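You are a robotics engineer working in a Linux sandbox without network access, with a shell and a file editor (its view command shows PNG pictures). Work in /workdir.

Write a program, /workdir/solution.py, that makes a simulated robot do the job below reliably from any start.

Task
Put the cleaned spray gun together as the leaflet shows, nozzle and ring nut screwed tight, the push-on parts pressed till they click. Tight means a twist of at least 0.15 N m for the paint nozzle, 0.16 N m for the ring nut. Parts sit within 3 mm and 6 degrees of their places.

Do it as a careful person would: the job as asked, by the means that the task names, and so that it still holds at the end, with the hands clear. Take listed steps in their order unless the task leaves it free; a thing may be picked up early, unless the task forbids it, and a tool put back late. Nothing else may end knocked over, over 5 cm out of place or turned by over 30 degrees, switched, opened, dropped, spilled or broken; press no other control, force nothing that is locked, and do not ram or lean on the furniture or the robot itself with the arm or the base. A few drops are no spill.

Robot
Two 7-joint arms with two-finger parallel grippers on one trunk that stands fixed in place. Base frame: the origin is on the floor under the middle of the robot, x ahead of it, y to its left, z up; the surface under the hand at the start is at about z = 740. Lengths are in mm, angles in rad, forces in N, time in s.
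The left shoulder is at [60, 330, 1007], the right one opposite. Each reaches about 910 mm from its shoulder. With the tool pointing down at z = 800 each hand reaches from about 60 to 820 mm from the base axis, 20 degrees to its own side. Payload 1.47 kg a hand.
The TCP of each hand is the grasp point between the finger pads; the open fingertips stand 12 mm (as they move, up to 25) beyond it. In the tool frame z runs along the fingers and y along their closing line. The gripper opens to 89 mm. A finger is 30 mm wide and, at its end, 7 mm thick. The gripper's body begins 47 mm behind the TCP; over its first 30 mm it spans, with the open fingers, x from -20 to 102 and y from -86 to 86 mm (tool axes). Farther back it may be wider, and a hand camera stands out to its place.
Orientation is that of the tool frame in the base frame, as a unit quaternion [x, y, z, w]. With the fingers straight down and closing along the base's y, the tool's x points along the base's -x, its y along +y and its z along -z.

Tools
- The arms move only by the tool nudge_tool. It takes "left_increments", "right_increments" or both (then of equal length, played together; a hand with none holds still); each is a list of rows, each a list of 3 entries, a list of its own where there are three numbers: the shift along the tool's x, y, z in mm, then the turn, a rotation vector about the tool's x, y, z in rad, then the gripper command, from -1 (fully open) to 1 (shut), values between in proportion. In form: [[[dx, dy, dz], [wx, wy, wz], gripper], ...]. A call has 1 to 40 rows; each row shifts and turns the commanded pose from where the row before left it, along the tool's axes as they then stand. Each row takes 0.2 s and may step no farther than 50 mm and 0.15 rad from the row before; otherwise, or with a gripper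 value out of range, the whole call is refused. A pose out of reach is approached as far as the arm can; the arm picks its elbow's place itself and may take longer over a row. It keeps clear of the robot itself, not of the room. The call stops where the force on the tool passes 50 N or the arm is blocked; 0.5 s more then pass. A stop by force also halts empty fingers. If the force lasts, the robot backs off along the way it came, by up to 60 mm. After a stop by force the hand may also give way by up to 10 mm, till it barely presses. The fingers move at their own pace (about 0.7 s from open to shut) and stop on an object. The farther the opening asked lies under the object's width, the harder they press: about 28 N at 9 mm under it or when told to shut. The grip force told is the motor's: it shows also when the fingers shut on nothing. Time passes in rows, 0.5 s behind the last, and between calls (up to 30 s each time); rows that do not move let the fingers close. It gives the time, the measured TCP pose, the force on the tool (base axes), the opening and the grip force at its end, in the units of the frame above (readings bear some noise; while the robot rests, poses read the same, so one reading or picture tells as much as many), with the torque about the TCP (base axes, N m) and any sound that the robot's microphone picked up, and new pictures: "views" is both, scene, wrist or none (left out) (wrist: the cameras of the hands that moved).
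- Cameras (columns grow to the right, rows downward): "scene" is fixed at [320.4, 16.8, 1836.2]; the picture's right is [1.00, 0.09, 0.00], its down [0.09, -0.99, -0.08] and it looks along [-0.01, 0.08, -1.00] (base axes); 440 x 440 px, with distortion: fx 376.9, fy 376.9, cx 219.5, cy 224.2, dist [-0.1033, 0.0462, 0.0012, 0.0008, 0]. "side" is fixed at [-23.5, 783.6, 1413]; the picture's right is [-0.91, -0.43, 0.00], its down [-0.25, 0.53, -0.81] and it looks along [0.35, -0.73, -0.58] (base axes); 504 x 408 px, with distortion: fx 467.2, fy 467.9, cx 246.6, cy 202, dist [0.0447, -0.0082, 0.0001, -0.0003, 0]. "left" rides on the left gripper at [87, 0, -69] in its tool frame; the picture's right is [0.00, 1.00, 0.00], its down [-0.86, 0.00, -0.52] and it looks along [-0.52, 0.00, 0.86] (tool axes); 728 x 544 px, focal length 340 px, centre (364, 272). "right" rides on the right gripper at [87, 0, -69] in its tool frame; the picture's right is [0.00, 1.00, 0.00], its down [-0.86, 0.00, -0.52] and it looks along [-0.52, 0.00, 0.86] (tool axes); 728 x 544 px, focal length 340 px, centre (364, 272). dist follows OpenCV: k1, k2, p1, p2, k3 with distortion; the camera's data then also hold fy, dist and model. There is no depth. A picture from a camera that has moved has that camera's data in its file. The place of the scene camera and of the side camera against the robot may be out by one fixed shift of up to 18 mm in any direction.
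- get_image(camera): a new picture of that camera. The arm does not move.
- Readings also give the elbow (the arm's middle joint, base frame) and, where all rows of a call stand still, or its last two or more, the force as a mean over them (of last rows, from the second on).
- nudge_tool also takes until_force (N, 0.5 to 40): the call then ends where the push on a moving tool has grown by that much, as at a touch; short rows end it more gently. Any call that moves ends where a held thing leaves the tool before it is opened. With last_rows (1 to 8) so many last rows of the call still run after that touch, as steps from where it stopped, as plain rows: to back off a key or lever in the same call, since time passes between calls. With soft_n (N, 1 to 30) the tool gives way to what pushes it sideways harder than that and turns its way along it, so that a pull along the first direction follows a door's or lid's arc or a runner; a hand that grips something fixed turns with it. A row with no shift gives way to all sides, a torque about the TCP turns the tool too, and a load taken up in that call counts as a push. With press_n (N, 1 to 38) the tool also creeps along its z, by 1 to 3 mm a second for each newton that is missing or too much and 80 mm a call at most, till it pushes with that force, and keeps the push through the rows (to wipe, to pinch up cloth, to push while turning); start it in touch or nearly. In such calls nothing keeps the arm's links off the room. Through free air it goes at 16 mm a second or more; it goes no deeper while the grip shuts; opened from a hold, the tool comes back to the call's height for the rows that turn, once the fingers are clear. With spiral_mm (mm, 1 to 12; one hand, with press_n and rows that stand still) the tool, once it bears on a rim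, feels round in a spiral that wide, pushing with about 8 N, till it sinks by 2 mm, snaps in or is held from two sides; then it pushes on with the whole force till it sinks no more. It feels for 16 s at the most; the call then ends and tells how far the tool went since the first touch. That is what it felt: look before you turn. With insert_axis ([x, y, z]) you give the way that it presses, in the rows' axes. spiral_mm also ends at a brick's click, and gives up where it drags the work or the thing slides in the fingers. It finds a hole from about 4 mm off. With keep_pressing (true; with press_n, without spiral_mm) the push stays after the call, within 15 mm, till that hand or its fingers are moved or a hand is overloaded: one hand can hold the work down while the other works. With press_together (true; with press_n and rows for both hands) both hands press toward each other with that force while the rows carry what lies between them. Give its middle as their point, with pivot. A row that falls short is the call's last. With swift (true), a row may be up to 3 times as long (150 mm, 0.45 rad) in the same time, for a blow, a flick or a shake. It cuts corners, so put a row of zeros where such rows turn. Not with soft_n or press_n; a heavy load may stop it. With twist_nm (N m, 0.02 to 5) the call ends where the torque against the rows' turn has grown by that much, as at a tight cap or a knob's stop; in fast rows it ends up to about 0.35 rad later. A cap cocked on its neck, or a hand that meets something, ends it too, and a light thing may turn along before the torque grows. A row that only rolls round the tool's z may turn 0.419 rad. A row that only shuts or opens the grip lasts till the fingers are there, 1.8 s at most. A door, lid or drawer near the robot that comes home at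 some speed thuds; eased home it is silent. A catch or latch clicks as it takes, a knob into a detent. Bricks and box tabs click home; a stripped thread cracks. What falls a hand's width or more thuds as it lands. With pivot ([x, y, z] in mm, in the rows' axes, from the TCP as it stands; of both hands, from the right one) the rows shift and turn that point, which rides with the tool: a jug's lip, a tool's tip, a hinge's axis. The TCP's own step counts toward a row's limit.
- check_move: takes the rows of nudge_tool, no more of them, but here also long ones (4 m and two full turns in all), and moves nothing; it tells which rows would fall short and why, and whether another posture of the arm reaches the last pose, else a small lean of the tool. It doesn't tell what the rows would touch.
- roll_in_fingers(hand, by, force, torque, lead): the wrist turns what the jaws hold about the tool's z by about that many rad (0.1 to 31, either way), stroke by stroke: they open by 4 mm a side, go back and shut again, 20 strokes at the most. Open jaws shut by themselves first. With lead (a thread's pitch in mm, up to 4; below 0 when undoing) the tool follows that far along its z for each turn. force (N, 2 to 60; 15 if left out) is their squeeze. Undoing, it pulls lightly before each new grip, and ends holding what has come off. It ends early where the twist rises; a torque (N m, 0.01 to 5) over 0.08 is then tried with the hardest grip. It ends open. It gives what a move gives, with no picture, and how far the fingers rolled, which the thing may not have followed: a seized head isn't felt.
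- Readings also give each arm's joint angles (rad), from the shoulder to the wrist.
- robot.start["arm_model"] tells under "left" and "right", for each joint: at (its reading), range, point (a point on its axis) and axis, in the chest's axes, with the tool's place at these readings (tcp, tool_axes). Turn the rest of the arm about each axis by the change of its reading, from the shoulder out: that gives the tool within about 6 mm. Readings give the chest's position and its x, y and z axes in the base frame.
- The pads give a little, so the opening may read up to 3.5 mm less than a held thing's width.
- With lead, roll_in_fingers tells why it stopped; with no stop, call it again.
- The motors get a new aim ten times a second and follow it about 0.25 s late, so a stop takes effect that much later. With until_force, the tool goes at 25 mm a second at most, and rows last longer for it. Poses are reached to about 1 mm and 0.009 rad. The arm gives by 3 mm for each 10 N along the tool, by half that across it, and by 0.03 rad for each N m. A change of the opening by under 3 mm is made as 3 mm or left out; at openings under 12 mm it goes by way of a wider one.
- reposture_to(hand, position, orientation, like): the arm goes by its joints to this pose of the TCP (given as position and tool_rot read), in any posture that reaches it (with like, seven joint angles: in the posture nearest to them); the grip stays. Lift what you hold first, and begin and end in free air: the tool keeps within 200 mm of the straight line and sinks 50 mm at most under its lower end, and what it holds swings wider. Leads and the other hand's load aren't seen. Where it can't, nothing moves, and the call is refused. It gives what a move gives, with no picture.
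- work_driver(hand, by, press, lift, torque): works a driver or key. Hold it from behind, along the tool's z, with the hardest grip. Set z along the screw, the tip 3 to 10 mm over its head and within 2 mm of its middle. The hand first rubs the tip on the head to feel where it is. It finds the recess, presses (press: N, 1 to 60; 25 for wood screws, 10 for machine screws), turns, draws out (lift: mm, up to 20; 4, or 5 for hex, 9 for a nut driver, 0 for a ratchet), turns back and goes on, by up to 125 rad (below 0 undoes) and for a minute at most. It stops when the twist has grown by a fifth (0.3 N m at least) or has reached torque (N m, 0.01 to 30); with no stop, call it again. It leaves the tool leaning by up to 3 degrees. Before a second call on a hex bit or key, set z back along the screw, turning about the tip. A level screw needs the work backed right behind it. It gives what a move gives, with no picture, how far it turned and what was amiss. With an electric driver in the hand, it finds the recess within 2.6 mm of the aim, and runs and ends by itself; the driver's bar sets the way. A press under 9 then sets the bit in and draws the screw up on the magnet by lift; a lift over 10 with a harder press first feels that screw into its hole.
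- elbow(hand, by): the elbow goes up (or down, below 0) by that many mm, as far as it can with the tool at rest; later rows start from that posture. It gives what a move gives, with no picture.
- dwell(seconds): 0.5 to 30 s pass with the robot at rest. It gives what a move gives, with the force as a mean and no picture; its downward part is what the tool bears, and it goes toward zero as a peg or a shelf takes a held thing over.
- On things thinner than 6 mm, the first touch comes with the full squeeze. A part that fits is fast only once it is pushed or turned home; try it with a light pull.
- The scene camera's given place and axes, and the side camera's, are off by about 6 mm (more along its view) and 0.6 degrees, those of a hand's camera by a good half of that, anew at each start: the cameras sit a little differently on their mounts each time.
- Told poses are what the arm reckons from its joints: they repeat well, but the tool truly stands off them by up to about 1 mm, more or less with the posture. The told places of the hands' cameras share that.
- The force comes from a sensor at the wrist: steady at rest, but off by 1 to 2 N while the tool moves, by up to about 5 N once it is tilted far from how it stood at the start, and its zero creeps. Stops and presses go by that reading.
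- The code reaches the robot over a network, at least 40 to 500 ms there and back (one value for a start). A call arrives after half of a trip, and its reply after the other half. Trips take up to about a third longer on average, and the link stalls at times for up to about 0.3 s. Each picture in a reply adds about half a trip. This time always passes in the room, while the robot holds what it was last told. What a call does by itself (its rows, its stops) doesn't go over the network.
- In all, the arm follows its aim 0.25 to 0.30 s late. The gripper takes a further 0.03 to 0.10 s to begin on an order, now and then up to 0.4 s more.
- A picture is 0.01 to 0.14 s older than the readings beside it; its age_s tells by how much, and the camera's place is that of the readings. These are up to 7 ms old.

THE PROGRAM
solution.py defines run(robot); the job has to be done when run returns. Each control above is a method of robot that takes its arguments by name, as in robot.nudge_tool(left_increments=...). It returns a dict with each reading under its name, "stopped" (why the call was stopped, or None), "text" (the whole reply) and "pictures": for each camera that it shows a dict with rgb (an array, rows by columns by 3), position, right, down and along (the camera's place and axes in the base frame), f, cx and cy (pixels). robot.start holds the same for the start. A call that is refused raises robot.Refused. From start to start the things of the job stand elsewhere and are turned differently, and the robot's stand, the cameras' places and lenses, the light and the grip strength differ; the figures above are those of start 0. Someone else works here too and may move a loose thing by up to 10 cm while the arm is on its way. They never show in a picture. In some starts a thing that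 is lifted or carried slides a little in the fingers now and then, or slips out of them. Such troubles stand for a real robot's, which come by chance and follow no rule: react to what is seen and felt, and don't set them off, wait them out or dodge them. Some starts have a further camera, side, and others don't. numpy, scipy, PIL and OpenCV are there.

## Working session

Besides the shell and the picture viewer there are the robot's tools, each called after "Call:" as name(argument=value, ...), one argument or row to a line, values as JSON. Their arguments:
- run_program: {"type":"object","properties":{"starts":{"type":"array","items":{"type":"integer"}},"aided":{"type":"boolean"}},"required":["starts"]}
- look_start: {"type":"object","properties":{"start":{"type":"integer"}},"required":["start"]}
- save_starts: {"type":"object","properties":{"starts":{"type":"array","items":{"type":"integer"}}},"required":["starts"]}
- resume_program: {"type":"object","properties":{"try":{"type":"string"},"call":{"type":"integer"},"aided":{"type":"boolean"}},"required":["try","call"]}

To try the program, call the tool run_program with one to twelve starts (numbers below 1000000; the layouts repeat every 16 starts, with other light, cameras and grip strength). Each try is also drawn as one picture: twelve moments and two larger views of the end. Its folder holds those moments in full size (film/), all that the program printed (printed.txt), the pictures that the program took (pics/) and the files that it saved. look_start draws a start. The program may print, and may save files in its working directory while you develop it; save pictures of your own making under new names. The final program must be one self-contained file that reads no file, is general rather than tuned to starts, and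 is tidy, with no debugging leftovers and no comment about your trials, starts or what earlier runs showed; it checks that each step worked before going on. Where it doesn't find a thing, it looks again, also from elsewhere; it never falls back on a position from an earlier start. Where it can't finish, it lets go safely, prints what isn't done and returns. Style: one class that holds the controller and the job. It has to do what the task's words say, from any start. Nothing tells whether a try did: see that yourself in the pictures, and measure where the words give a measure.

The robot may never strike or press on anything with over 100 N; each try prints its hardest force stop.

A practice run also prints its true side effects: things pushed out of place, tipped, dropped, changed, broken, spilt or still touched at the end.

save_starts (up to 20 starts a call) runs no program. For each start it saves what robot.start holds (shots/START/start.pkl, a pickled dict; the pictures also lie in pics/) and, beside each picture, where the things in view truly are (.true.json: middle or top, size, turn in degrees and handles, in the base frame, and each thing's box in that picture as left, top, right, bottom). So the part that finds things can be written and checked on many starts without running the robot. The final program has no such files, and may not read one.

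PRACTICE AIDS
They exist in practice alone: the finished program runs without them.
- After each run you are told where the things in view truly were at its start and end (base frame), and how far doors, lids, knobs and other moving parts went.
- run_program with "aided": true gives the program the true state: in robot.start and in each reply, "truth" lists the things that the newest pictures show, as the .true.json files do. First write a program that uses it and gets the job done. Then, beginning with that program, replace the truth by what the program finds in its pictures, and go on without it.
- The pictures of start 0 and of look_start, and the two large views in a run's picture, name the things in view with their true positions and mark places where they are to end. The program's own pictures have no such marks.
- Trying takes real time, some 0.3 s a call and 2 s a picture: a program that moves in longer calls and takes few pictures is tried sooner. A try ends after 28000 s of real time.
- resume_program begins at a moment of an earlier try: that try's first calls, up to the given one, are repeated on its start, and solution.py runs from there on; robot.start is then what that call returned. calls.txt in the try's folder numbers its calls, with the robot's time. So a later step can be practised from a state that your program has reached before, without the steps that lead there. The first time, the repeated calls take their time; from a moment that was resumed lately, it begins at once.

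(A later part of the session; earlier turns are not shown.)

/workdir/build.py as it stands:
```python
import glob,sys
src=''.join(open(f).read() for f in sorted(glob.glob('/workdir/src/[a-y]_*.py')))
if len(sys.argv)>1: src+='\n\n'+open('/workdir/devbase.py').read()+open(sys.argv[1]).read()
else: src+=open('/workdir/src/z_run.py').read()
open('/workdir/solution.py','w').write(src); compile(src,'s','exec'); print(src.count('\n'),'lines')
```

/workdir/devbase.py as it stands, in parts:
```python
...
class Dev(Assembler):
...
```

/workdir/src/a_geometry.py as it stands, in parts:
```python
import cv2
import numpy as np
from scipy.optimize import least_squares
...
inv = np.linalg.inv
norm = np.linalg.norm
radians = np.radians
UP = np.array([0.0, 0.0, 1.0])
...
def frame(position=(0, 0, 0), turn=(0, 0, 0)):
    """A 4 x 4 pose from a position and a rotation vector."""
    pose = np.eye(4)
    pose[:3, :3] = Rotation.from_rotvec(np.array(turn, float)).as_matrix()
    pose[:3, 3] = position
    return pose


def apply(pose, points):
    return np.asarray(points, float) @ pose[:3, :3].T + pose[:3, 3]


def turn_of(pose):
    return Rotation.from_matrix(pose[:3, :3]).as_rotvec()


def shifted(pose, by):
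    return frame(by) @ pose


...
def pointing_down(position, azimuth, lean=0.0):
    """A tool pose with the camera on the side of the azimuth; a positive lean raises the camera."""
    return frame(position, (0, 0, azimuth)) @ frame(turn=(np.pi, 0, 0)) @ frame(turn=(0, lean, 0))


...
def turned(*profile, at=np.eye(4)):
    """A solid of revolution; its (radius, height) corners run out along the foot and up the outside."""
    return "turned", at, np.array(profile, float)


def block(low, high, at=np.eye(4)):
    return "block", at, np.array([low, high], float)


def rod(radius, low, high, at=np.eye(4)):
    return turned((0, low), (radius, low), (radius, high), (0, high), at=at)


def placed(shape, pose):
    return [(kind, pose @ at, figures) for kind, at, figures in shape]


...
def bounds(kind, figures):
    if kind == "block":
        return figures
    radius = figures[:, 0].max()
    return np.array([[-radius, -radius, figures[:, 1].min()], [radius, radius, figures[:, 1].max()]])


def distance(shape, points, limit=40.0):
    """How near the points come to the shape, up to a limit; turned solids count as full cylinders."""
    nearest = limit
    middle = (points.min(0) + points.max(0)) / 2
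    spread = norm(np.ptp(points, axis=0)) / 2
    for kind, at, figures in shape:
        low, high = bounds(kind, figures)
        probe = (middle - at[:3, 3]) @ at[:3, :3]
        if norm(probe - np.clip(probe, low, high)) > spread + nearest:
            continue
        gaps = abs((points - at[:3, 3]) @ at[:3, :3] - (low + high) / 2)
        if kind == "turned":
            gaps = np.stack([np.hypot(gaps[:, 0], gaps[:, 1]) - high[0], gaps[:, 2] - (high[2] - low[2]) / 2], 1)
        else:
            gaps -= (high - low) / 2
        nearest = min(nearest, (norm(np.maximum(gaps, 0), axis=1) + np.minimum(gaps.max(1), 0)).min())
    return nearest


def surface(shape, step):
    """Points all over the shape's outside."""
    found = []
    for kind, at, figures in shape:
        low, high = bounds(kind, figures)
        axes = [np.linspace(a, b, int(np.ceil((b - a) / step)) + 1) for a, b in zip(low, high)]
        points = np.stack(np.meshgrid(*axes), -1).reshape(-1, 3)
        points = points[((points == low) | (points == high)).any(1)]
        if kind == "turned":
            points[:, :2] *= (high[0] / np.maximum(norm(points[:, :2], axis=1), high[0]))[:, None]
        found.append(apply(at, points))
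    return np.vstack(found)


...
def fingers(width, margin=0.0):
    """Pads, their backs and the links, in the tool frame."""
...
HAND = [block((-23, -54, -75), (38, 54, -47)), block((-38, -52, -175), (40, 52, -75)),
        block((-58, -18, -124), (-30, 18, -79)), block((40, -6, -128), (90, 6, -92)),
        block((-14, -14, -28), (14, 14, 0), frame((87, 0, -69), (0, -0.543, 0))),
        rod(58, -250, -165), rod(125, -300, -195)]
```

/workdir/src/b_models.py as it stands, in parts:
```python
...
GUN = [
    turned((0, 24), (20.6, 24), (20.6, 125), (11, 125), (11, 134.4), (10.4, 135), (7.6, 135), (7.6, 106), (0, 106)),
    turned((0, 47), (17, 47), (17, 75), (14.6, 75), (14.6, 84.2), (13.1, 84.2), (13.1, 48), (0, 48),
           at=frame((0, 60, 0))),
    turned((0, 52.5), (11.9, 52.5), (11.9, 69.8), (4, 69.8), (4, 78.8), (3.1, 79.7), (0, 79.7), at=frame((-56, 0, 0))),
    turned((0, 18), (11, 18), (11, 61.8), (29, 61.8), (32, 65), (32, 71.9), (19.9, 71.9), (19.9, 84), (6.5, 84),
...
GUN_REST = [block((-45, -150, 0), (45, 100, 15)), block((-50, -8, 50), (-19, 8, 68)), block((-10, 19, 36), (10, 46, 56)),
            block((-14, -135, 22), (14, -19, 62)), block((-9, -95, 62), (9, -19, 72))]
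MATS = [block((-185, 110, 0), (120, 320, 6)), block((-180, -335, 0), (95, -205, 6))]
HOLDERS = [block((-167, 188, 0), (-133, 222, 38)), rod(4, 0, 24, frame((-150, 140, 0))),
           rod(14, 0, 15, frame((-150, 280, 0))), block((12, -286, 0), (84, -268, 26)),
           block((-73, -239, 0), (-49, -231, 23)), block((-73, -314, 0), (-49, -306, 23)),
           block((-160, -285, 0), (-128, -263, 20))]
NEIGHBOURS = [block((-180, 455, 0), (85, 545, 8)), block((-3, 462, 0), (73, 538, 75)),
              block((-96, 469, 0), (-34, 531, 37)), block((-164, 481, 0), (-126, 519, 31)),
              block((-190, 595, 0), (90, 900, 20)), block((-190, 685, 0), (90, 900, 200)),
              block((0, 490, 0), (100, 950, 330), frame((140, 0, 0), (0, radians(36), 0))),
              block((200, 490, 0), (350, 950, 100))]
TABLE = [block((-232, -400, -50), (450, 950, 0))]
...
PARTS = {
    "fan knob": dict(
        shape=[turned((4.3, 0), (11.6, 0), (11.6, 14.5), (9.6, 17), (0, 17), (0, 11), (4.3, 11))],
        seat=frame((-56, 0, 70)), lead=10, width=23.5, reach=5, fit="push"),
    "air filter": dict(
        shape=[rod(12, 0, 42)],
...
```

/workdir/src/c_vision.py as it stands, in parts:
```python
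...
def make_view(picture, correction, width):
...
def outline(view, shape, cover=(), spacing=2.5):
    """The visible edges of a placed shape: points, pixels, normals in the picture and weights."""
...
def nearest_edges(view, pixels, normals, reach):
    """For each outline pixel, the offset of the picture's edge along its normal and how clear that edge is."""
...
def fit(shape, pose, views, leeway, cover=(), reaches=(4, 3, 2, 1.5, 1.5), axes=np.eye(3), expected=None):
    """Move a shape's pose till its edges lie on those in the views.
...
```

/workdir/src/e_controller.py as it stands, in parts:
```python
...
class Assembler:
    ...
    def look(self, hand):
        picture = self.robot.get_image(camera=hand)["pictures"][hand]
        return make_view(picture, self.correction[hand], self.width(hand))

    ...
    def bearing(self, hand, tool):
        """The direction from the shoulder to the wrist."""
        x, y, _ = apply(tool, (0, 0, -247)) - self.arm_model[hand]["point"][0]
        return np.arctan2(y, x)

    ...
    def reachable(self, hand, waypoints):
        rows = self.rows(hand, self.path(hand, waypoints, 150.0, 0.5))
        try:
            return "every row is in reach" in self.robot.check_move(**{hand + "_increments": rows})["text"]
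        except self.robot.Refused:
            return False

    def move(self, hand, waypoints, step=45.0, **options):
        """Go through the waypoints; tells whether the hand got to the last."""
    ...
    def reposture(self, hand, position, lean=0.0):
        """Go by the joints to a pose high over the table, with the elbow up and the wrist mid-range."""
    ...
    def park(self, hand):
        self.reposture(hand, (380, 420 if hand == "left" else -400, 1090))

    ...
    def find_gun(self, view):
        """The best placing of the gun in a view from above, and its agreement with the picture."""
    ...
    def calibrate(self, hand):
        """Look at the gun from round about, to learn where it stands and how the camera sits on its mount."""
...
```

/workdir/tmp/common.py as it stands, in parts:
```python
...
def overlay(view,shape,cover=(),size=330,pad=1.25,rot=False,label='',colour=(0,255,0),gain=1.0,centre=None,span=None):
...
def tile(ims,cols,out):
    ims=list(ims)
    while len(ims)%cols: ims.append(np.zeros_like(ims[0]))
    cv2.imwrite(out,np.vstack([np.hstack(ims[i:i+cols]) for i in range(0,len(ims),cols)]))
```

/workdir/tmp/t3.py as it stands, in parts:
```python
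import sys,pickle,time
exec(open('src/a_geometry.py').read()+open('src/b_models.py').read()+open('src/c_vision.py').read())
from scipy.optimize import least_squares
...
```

View /workdir/tmp/a.png

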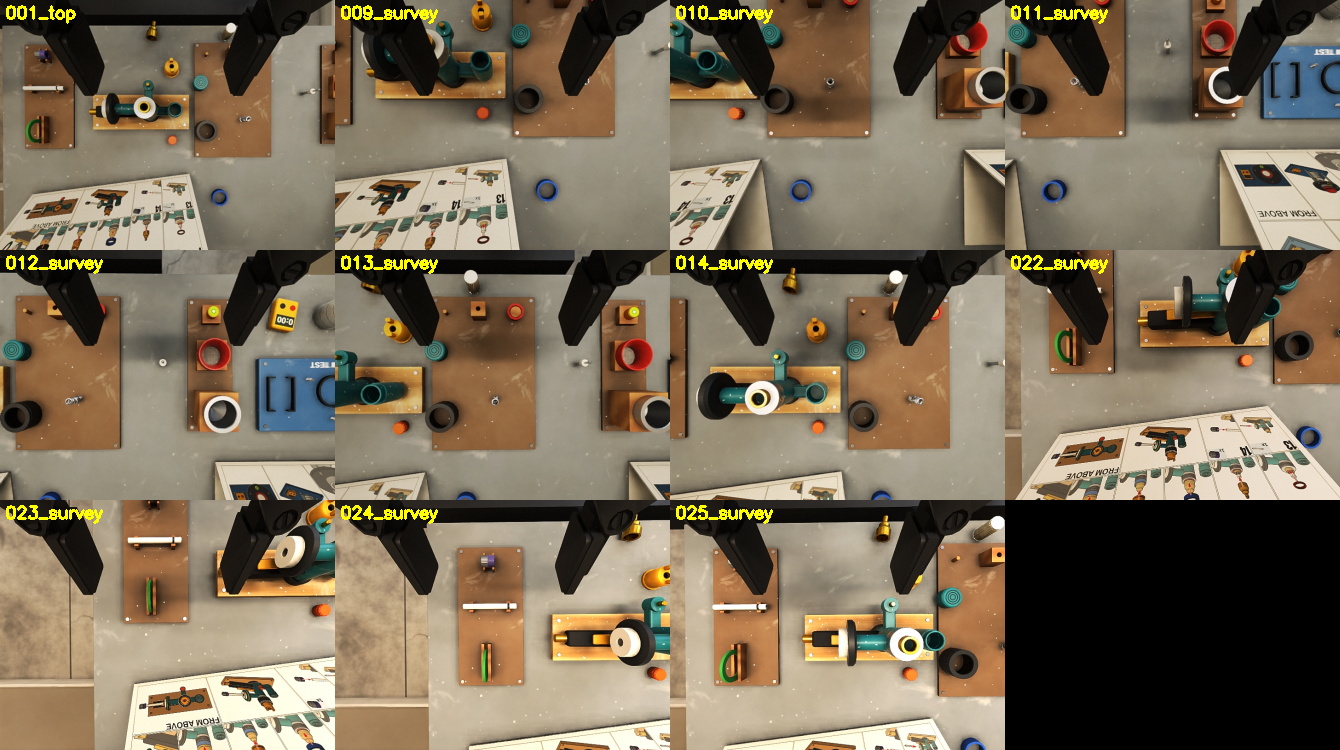

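```bash
cd /workdir; python3 - <<'E'
s=open('src/a_geometry.py').read()
a=s.index('def distance(');b=s.index('def surface(')
s=s[:a]+'''def distances(shape, points, limit):
    """How near each point comes to the shape, up to a limit; turned solids count as full cylinders."""
    nearest = np.full(len(points), float(limit))
    middle = (points.min(0) + points.max(0)) / 2
    spread = norm(np.ptp(points, axis=0)) / 2
    for kind, at, figures in shape:
        low, high = bounds(kind, figures)
        probe = (middle - at[:3, 3]) @ at[:3, :3]
        if norm(probe - np.clip(probe, low, high)) > spread + limit:
            continue
        gaps = abs(at[:3, :3].T @ (points - apply(at, (low + high) / 2)).T)
        if kind == "turned":
            gaps = np.stack([np.hypot(gaps[0], gaps[1]) - high[0], gaps[2] - (high[2] - low[2]) / 2])
        else:
            gaps -= (high - low)[:, None] / 2
        nearest = np.minimum(nearest, np.sqrt((np.maximum(gaps, 0) ** 2).sum(0)) + np.minimum(gaps.max(0), 0))
    return nearest


def hull(shape):
    """The shape with each turned solid as a stack of full cylinders."""
    solids = []
    for kind, at, figures in shape:
        if kind == "block":
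            solids.append((kind, at, figures))
        else:
            solids += [rod(max(r0, r1), z0, z1, at) for (r0, z0), (r1, z1) in zip(figures, figures[1:]) if z1 > z0]
    return solids


'''+s[b:]
s=s.replace("import cv2\n","import heapq\nfrom functools import lru_cache\n\nimport cv2\n")
s+='''

@lru_cache(None)
def hand_points(width):
    """Points on the fingers, the gripper's body and the wrist."""
    return surface(fingers(width), 6), surface(HAND[:5], 10), surface(HAND[5:], 30)


def clearance(shape, tool, width, limit=10.0):
    """How near the hand comes to a shape, up to a limit; the coarse body counts as a little nearer."""
    return min(distances(shape, apply(tool, points), limit + margin).min() - margin
               for points, margin in zip(hand_points(round(width)), (0, 2, 5)))
'''
open('src/a_geometry.py','w').write(s)
E
cat > tmp/dtruth.py <<'E'
def truth_pose(t):
    n=t['name'];h=t['size'][2];c=np.array(t['centre'],float);yaw=radians(t['yaw'])
    if t['tilt']>45:
        P=frame(c,(0,0,yaw))@frame(turn=(radians(t['tilt']),0,0))
    else: P=frame(c,(0,0,yaw))
    return P@frame((0,0,-h/2))
def leaflet_shape(pose):
    return placed([block((0,-210,0),(2,210,325),frame(turn=(0,0.62,0))),block((185,-210,0),(193,210,265))],pose)
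def start_up(j,hands=('right','left')):
    j.park('right')
    j.reposture('left',(420,100,1060),0.54)
    v=j.look('left','_top'); j.gun,sc=j.find_gun(v)
    T={t['name']:t for t in j.robot.start['truth']};T.update({t['name']:t for t in j.truth})
    for h in hands:
        o='left' if h=='right' else 'right'
        j.park(o)
        j.move(h,[pointing_down(j.gun[:3,3]+(0,0,320),0)])
        j.calibrate(h);print(h,j.correction[h][:3,3],turn_of(j.correction[h])*1000,j.gun[:3,3],turn_of(j.gun)*1000,time.time()-j.t0)
        j.move(h,[shifted(j.aim[h],120*UP)])
    T.update({t['name']:t for t in j.robot.get_image(camera='scene')['truth']})
    for n in PARTS:
        if n in T: j.loose[n]=truth_pose(T[n])
    t=T.get('leaflet',dict(centre=j.gun[:3,3]+(260,-30,0),yaw=-90))
    j.leaflet=leaflet_shape(frame((*t['centre'][:2],740),(0,0,radians(t['yaw']+90)))@frame((-96,0,0)))
    return T
E
cat tmp/dtruth.py > tmp/d2.py; cat >> tmp/d2.py <<'E'
def run(robot):
    j=Dev(robot)
    try:
        T=start_up(j)
        obs=placed(hull(GUN)+GUN_REST+HOLDERS+NEIGHBOURS+MATS+TABLE,j.gun)+j.leaflet
        for n,p in j.loose.items(): obs+=placed(hull(PARTS[n]['shape']),p)
        h='left'
        for n,p in j.loose.items():
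            if n=='cup gasket':
                j.park(h);h='right'
            c=apply(p,(0,0,T[n]['size'][2]/2));k=0;last=-999
            for az in range(-130,131,20):
                if az-last<60: continue
                for lean,up in ([(0,45),(10,60),(-10,60),(0,90)] if k%2 else [(-20,25),(-15,45),(0,45),(0,90)]):
                    g=pointing_down(c+up*UP,j.bearing(h,pointing_down(c,0))+radians(az),radians(lean))
                    hi=g.copy();hi[2,3]=1010;cur=j.aim[h].copy();cur[2,3]=1010
                    if min(clearance(obs,shifted(g,d*UP),88,12) for d in(0,30,60,90,120,150,200))>9 and j.reachable(h,[cur,hi,g]):
                        j.move(h,[cur,hi,g]);j.look(h,'_'+n.split()[1]);k+=1;last=az;break
            cur=j.aim[h].copy();cur[2,3]=1060;j.move(h,[cur]);j.park(h)
        print(time.time()-j.t0)
    except Exception: traceback.print_exc(file=sys.stdout)
E
python3 build.py tmp/d2.py
```

```text
710 lines
```

Call:
run_program(
  starts=[3],
  aided=true,
)

```text
start 3: the program ran to its end; ended at 485 s after 251 calls; force stops 0; side effects: none; picture: runs/008_start3/film.png
truly, at the start (base frame, mm): valve spring middle [473.0, 211.0, 764.0], turned 81.0 degrees; valve stem middle [476.0, 99.0, 772.0], turned 140.0 degrees; nozzle seal middle [325.0, 240.0, 757.0], turned -90.0 degrees; air baffle middle [362.0, 13.0, 746.0], turned -118.0 degrees; air cap middle [646.0, 278.0, 761.0], turned 146.0 degrees; air filter middle [561.0, 201.0, 767.0], turned 96.0 degrees; paint nozzle middle [514.0, 323.0, 754.0], turned 43.0 degrees; ring nut middle [420.0, 153.0, 760.0], turned -85.0 degrees; filter cover middle [331.0, 357.0, 750.0], turned 12.0 degrees; fan knob middle [534.0, -13.0, 748.0], turned 62.0 degrees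; cup gasket middle [523.0, -317.0, 775.0], turned -180.0 degrees; suction tube middle [414.0, -310.0, 763.0], turned 0.0 degrees; tube strainer middle [331.0, -314.0, 764.0], turned 180.0 degrees; flow cup middle [510.0, 460.0, 781.0], turned -90.0 degrees; paint sieve middle [410.0, 460.0, 762.0], turned -90.0 degrees; bubble level middle [330.0, 460.0, 759.0], turned -90.0 degrees
truly, at the end (base frame, mm): valve spring middle [473.0, 211.0, 764.0], turned 81.0 degrees; valve stem middle [476.0, 99.0, 772.0], turned 140.0 degrees; nozzle seal middle [325.0, 240.0, 757.0], turned -90.0 degrees; air baffle middle [362.0, 13.0, 746.0], turned -118.0 degrees; air cap middle [646.0, 278.0, 761.0], turned 146.0 degrees; air filter middle [561.0, 201.0, 767.0], turned 96.0 degrees; paint nozzle middle [514.0, 323.0, 754.0], turned 43.0 degrees; ring nut middle [420.0, 153.0, 760.0], turned -85.0 degrees; filter cover middle [331.0, 357.0, 750.0], turned 12.0 degrees; fan knob middle [534.0, -13.0, 748.0], turned 62.0 degrees; cup gasket middle [523.0, -317.0, 775.0], turned -180.0 degrees; suction tube middle [414.0, -310.0, 763.0], turned 0.0 degrees; tube strainer middle [331.0, -314.0, 764.0], turned 180.0 degrees; paint sieve middle [410.0, 460.0, 762.0], turned -90.0 degrees; bubble level middle [330.0, 460.0, 759.0], turned -90.0 degrees; flow cup middle [510.0, 460.0, 781.0], turned -90.0 degrees
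```

```bash
cd /workdir; ls runs/008_start3/my/*.png | sed 's/.*_//' | sort | uniq -c | tr '\n' ' '; cat >> tmp/common.py <<'E'
def load(f,width=None):
    d=pickle.load(open(f[:-4]+'.pkl','rb'));p=dict(d['pic']);p['rgb']=cv2.imread(f[:-4]+'.png')[:,:,::-1]
    v=make_view(p,d['correction'],d['width']);v['d']=d;v['file']=f;return v
def full(n): return [k for k in PARTS if k.split()[1]==n][0]
E
cat > tmp/t6.py <<'E'
exec(open('tmp/common.py').read())
ims=[]
for n in sys.argv[1:]:
    name=full(n);sh=PARTS[name]['shape']
    V=[load(f) for f in sorted(glob.glob(f'runs/008_start3/my/*_{n}.png'))]
    P=V[0]['d']['loose'][name];G=V[0]['d']['gun']
    cover=placed(GUN+GUN_REST+(HOLDERS if n in('gasket','tube','strainer') else []),G)
    P=fit(sh,P,V,[3,3,1,.02,.02,.1],cover,(6,4,3,2,1.5));print(n,P[:3,3]-G[:3,3],P[:3,2])
    for v in (V+V)[:4]: ims.append(overlay(v,placed(sh,P),cover,rot=True,label=n,gain=1.4,pad=1.25 if n not in('gasket','strainer') else 1.6))
tile(ims,4,'tmp/a.png')
E
python3 tmp/t6.py knob nozzle gasket strainer
```

```text
      5 baffle.png       5 cap.png       5 cover.png       5 filter.png       5 gasket.png       2 knob.png       5 nozzle.png       5 nut.png       5 seal.png       5 spring.png       1 start3/my/002.png       1 start3/my/003.png       1 start3/my/004.png       1 start3/my/005.png       1 start3/my/006.png       1 start3/my/007.png       1 start3/my/008.png       1 start3/my/009.png       1 start3/my/010.png       1 start3/my/011.png       1 start3/my/012.png       1 start3/my/013.png       1 start3/my/014.png       1 start3/my/015.png       5 stem.png       5 strainer.png       1 top.png       5 tube.png knob [57.78 27.1  -0.15] [0.01 0.   1.  ]
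nozzle [ 24.25 377.38  14.03] [ 0.73 -0.68 -0.02]
gasket [  49.51 -279.61   34.01] [-0.    1.    0.02]
strainer [-142.62 -287.12   23.72] [0.01 1.   0.01]
```

View /workdir/tmp/a.png

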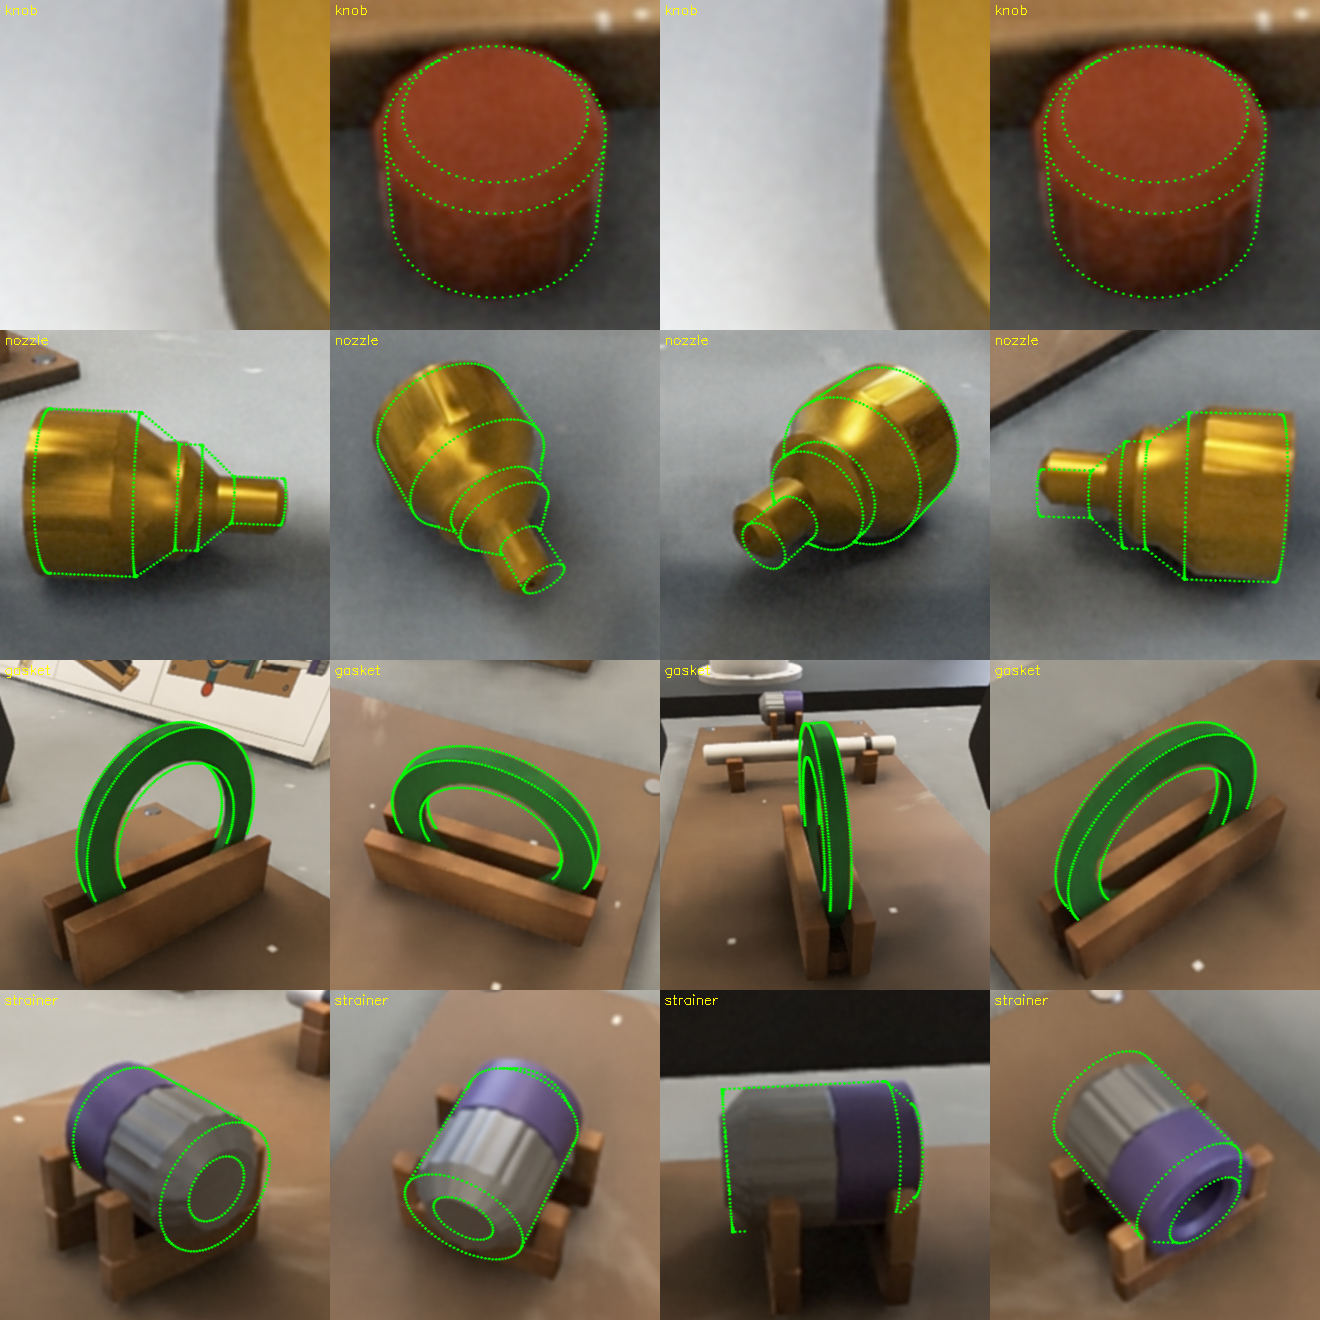

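```bash
cd /workdir; cat > tmp/t7.py <<'E'
exec(open('tmp/common.py').read())
from scipy.spatial import cKDTree
def bundle(make,p0,P,V,cover,sig=1.0,lee=(3,3,1,.03,.03,.1)):
    p0=np.array(p0,float);n=len(p0);x=np.zeros(n+6+2*len(V))
    prior=np.r_[np.ones(n)*sig,lee,np.ones(2*len(V))*0.25]
    mid=apply(P,(0,0,15))
    def model(x): 
        Q=frame(mid+x[n:n+3],x[n+3:n+6])@shifted(P,-mid); return placed(make(*(p0+x[:n])),Q),Q
    for reach in(4,3,2.5,2,2,1.5,1.5):
        J=[];R=[];W=[]
        sh=model(x)[0]
        for i,v in enumerate(V):
            pts,px,nm,w=outline(v,sh,cover,2.0)
            if len(px)<8: continue
            o=x[n+6+2*i:n+8+2*i]*2
            off,cl=nearest_edges(v,px+o,nm,reach)
            j=np.zeros((len(px),len(x)));j[:,n+6+2*i:n+8+2*i]=nm*2
            for k in range(n+6):
                e=1e-3 if k<n+3 else 1e-5
                y=x.copy();y[k]+=e
                p2,q,_,_=outline(v,model(y)[0],cover,2.0)
                d,idx=cKDTree(p2).query(pts)
                j[:,k]=np.where(d<0.02,((q[idx]-px)*nm).sum(1)/e,0)
            J.append(j);R.append(off);W.append(w*cl)
        J=np.vstack(J);R=np.concatenate(R);W=np.concatenate(W);dx=np.zeros(len(x))
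        for _ in range(5):
            t=W/(1+((R-J@dx)/(0.35*reach))**2)/2
            H=J.T@(J*t[:,None])+np.diag(prior**-2);dx=np.linalg.solve(H,J.T@(t*R)-x/prior**2)
        x+=dx
    print('  par',p0+x[:n],'\n  sd ',np.sqrt(np.diag(inv(H)))[:n])
    return model(x)
M={
'knob':(lambda R,h,r,H:[turned((0,0),(R,0),(R,h),(r,H),(0,H))],[12,14.5,9.6,17]),
'filter':(lambda R,r,a,b,H:[turned((0,0),(R,0),(R,a),(r,a),(r,b),(R,b),(R,H),(0,H))],[12,11.6,3,39,42]),
'cover':(lambda R,h,r,H:[turned((0,0),(R,0),(R,h),(r,H),(0,H))],[19,19.5,17.5,21]),
'spring':(lambda r,R,H:[turned((r,0),(R,0),(R,H),(r,H))],[4.6,6.3,36]),
'stem':(lambda r,a,R,b,q,c:[turned((0,0),(r-1,0),(r,1),(r,a),(R,a),(R,b),(q,b),(q,c),(0,51))],[3.5,24,6.3,33,2,49]),
'seal':(lambda r,R,H:[turned((r,0.7),(r+0.7,0),(R-0.7,0),(R,0.7),(R,H-0.7),(R-0.7,H),(r+0.7,H),(r,H-0.7))],[11.6,15.8,4]),
'nozzle':(lambda i,R,a,r,b,c,q,d,e,f,H:[turned((i,0),(R,0),(R,a),(r,b),(r,c),(q,d),(q,e),(f,H),(0,H),(0,9),(i,9))],[11.3,14.7,17,9.5,24,27,4.8,31,40,3,42]),
'baffle':(lambda r,R,H:[turned((r,0),(R,0),(R,H),(r,H))],[16.7,20.5,12]),
'cap':(lambda R,a,r,b,q,u,v,w,H:[turned((16,0),(R,0),(R,a),(r,a),(r,b),(q,b),(q,b-4),(16,b-4)),block((u,-w,b),(v,w,H)),block((-v,-w,b),(-u,w,H))],[20.3,4,17.8,30,6,10,17,4.5,42]),
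'nut':(lambda R,H,r,a:[turned((22,0),(R,0),(R,H),(r,H),(r,a),(22,a))],[26.7,29,18.5,25]),
'gasket':(lambda r,R,H:[turned((r,0),(R,0),(R,H),(r,H))],[20.5,29,5]),
'tube':(lambda r,R,a,b,H:[turned((r,0),(R,0),(R,a),(R+.01,b),(R,H),(r,H))],[3.5,5,13,17,100]),
'strainer':(lambda i,R,a,b,r,H:[turned((i,0),(R-1,0),(R,1),(R+.01,a),(R,b),(r,H),(0,H),(0,10),(i,10))],[5.3,10.5,12,24,6.5,28]),
}
ims=[]
for n in sys.argv[1:]:
    name=full(n);make,p0=M[n];sh=make(*p0)
    V=[load(f) for f in sorted(glob.glob(f'runs/008_start3/my/*_{n}.png'))]
    P=V[0]['d']['loose'][name];G=V[0]['d']['gun']
    if n in('strainer','gasket'): P=P@frame((0,0,28 if n=='strainer' else 5),(np.pi,0,0))
    cover=placed(GUN+GUN_REST+(HOLDERS[3:6]+[block((-160,-285,0),(-128,-263,14))] if n in('gasket','tube','strainer') else []),G)
    P=fit(sh,P,V,[3,3,1,.02,.02,.2],cover,(8,8,6,6,4,3,2,1.5));print(n,P[:3,3]-G[:3,3],P[:3,2])
    sh,P=bundle(make,p0,P,V,cover,lee=(3,3,0.3 if abs(P[2,2])>.9 else 1,.02,.02,.1));print('  ',P[:3,3]-G[:3,3],P[:3,2])
    for v in V[1:3]: ims.append(overlay(v,sh,cover,rot=True,label=n,gain=1.4,size=270))
tile(ims,5,'tmp/a.png')
E
python3 tmp/t7.py filter cover spring stem seal nozzle baffle cap nut gasket tube strainer
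```

```text
filter [ 85.74 240.52   5.28] [-0.01 -0.    1.  ]
  par [11.73 11.76  2.54 37.7  40.53] 
  sd  [0.04 0.03 0.12 0.13 0.14]
   [ 85.3  240.34   6.44] [-0.  0.  1.]
cover [-144.91  396.82   -0.48] [-0.01  0.    1.  ]
  par [18.93 18.65 17.   20.72] 
  sd  [0.03 0.1  0.05 0.09]
   [-144.93  396.82   -0.  ] [-0.  0.  1.]
spring [ -3.17 250.86   5.38] [-0.   -0.01  1.  ]
  par [ 4.73  5.93 35.58] 
  sd  [0.09 0.04 0.16]
   [ -3.26 250.69   6.  ] [-0.   -0.01  1.  ]
stem [  0.57 138.89   6.07] [ 0.   -0.02  1.  ]
  par [ 3.42 24.25  6.48 32.56  2.36 49.07] 
  sd  [0.07 0.25 0.05 0.24 0.05 0.28]
   [  0.64 138.43   6.06] [-0.  0.  1.]
seal [-150.65  279.81   14.9 ] [-0.  0.  1.]
  par [11.56 15.97  3.51] 
  sd  [0.04 0.03 0.1 ]
   [-150.69  279.81   15.21] [-0.  0.  1.]
nozzle [ 23.51 377.91  14.39] [ 0.68 -0.73 -0.01]
  par [12.15 14.97 14.18 10.48 25.08 25.15  4.97 31.04 41.08  2.94 43.08] 
  sd  [0.12 0.04 0.12 0.07 0.12 0.11 0.05 0.15 0.13 0.17 0.12]
   [ 23.5  377.72  14.  ] [ 0.68 -0.73  0.  ]
baffle [-113.49   52.78   -0.21] [-0.01 -0.    1.  ]
  par [16.93 20.28 11.67] 
  sd  [0.05 0.04 0.1 ]
   [-113.37   52.7     0.09] [-0.01 -0.    1.  ]
cap [170.32 316.86  -0.35] [-0.  0.  1.]
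  par [20.51  3.91 17.74 30.05  6.03  9.39 16.17  3.72 41.47] 
  sd  [0.04 0.13 0.04 0.11 0.06 0.07 0.07 0.07 0.12]
   [170.33 316.86  -0.19] [-0.  0.  1.]
nut [-55.87 192.28   5.61] [-0.  0.  1.]
  par [26.63 28.5  18.34 28.08] 
  sd  [0.03 0.1  0.04 0.1 ]
   [-55.96 192.38   5.9 ] [-0. -0.  1.]
gasket [  49.5  -274.64   34.14] [ 0.   -1.   -0.02]
  par [20.84 28.94  4.13] 
  sd  [0.05 0.05 0.08]
   [  49.4  -275.2    34.31] [ 0. -1. -0.]
tube [ -58.58 -219.84   22.25] [-0. -1.  0.]
  par [ 2.96  5.09 12.71 16.39 99.26] 
  sd  [0.14 0.02 0.15 0.16 0.12]
   [ -58.59 -220.4    22.14] [-0. -1.  0.]
strainer [-142.32 -259.9    23.92] [-0. -1. -0.]
  par [ 6.56 10.51 12.58 24.21  6.54 28.2 ] 
  sd  [0.1  0.04 0.14 0.14 0.12 0.11]
   [-142.41 -259.8    23.93] [ 0.   -1.   -0.01]
```

View /workdir/tmp/a.png

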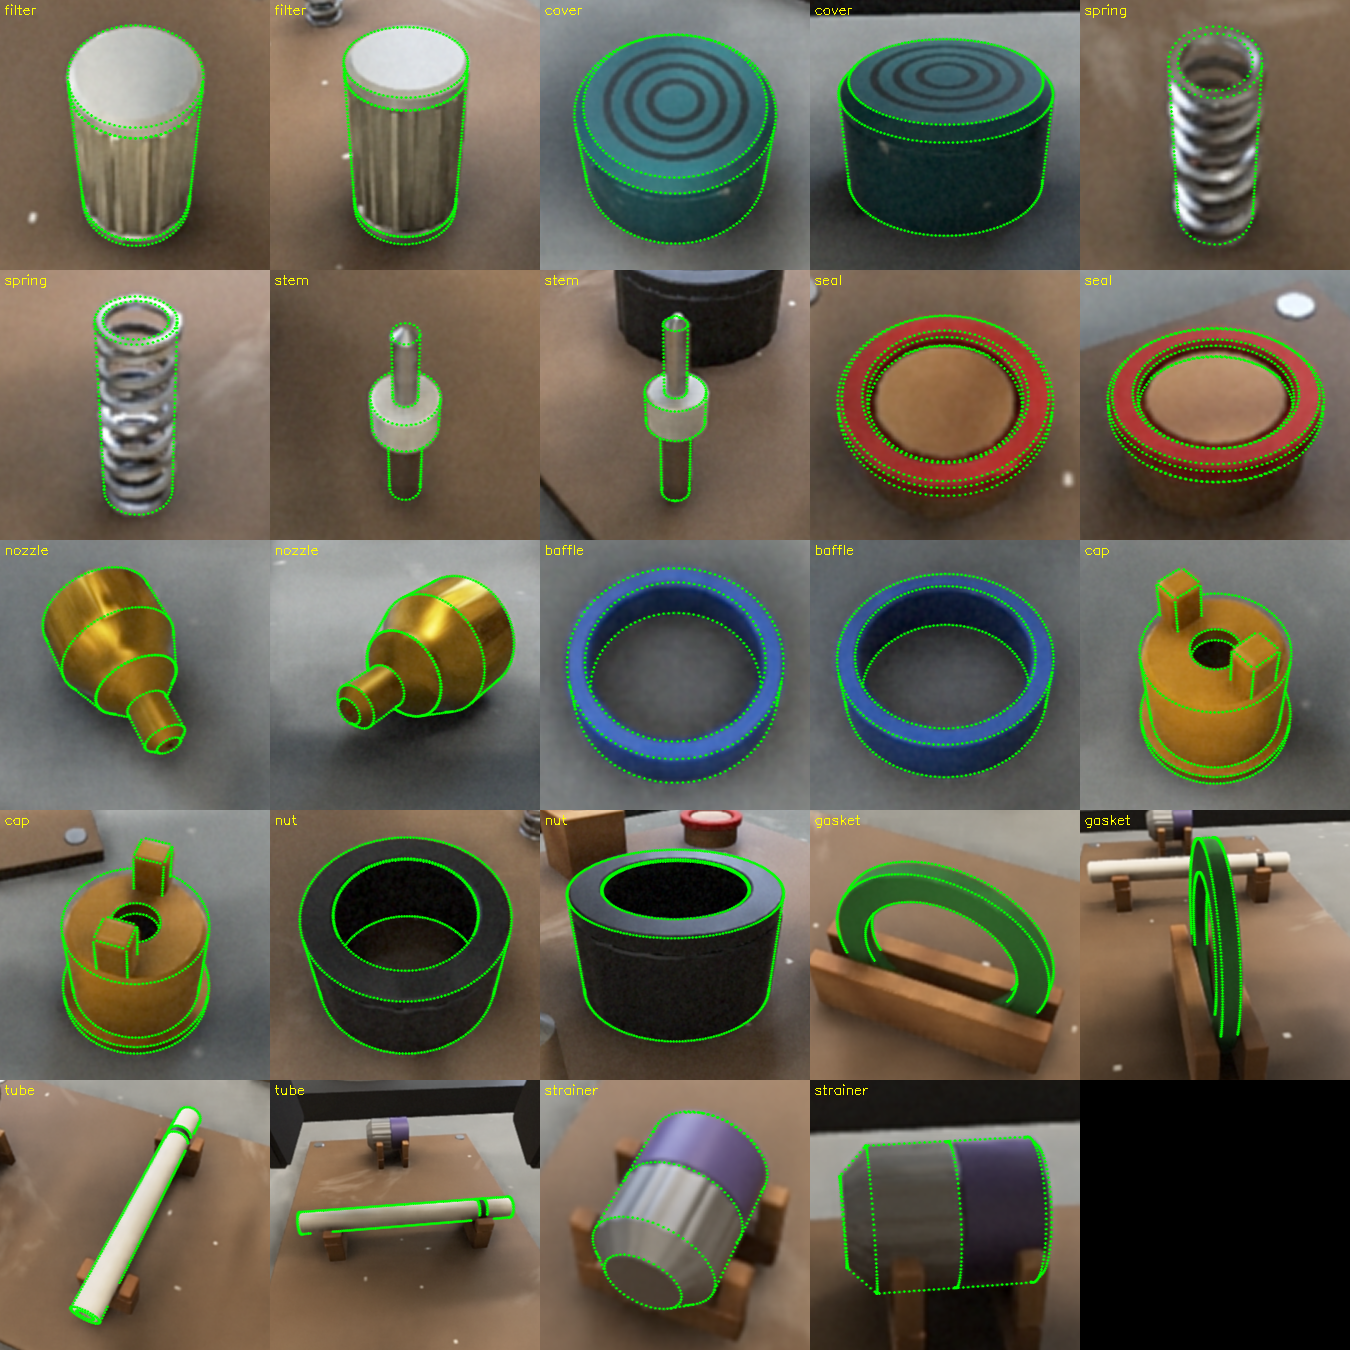

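```bash
cd /workdir; python3 - <<'E'
s=open('tmp/t7.py').read()
open('tmp/bundle.py','w').write(s[:s.index('M={')])
E
cat > tmp/t8.py <<'E'
exec(open('tmp/bundle.py').read())
def cradles(y0,y1,t,w,i,h,b):
    return [k for y in(y0,y1) for k in(block((-w,y-t,6),(w,y+t,b)),block((-w,y-t,b),(-i,y+t,h)),block((i,y-t,b),(w,y+t,h)))]
ims=[]
for n,make,p0,at,part in(('strainer',cradles,[10,-6,2.3,16,11.5,22,13],(-144,-274,0),rod(10.5,-14,14,frame((0,0,24),(np.pi/2,0,0)))),
                    ('tube',cradles,[35,-35,4,10,6,23,17],(-60,-270,0),rod(5,-50,50,frame((0,0,22),(np.pi/2,0,0)))),
                    ('gasket',lambda w,a,b,h:[block((-w,a,6),(w,b,h)),block((-w,-b,6),(w,-a,h))],[33,3.5,9,26],(48,-277,0),rod(29,-2.5,2.5,frame((0,0,35),(np.pi/2,0,0))))):
    V=[load(f) for f in sorted(glob.glob(f'runs/008_start3/my/*_{n}.png'))]
    G=frame((476.5,-40,740));P=G@frame(at);cover=placed([part],P)
    P=fit(make(*p0),P,V,[3,3,.3,.001,.001,.001],cover,(8,8,6,6,4,3,2,1.5))
    sh,P=bundle(make,p0,P,V,cover,sig=2,lee=(3,3,0.1,.001,.001,.001));print('  ',P[:3,3]-G[:3,3])
    for v in V[:5]: ims.append(overlay(v,sh,cover,rot=True,label=n,gain=1.4,size=270))
V=[load(f) for f in sorted(glob.glob(f'runs/008_start3/my/*_seal.png'))];G=V[0]['d']['gun']
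for v in V: ims.append(overlay(v,placed(HOLDERS[:3],G),[],rot=True,gain=1.4,size=270,pad=1.05))
tile(ims,5,'tmp/a.png')
E
python3 tmp/t8.py
```

```text
  par [10.5  -6.43  1.86 15.36 11.37 23.88 13.  ] 
  sd  [1.28 1.28 0.05 0.06 0.1  0.14 0.14]
   [-145.79 -273.52    0.84]
  par [ 35.06 -35.07   3.79   9.84   5.79  22.62  17.02] 
  sd  [1.28 1.28 0.05 0.05 0.08 0.12 0.14]
   [ -60.74 -269.93    0.49]
  par [32.68  2.99  8.88 25.33] 
  sd  [0.1  0.07 0.06 0.11]
   [  46.32 -277.42    0.65]
```

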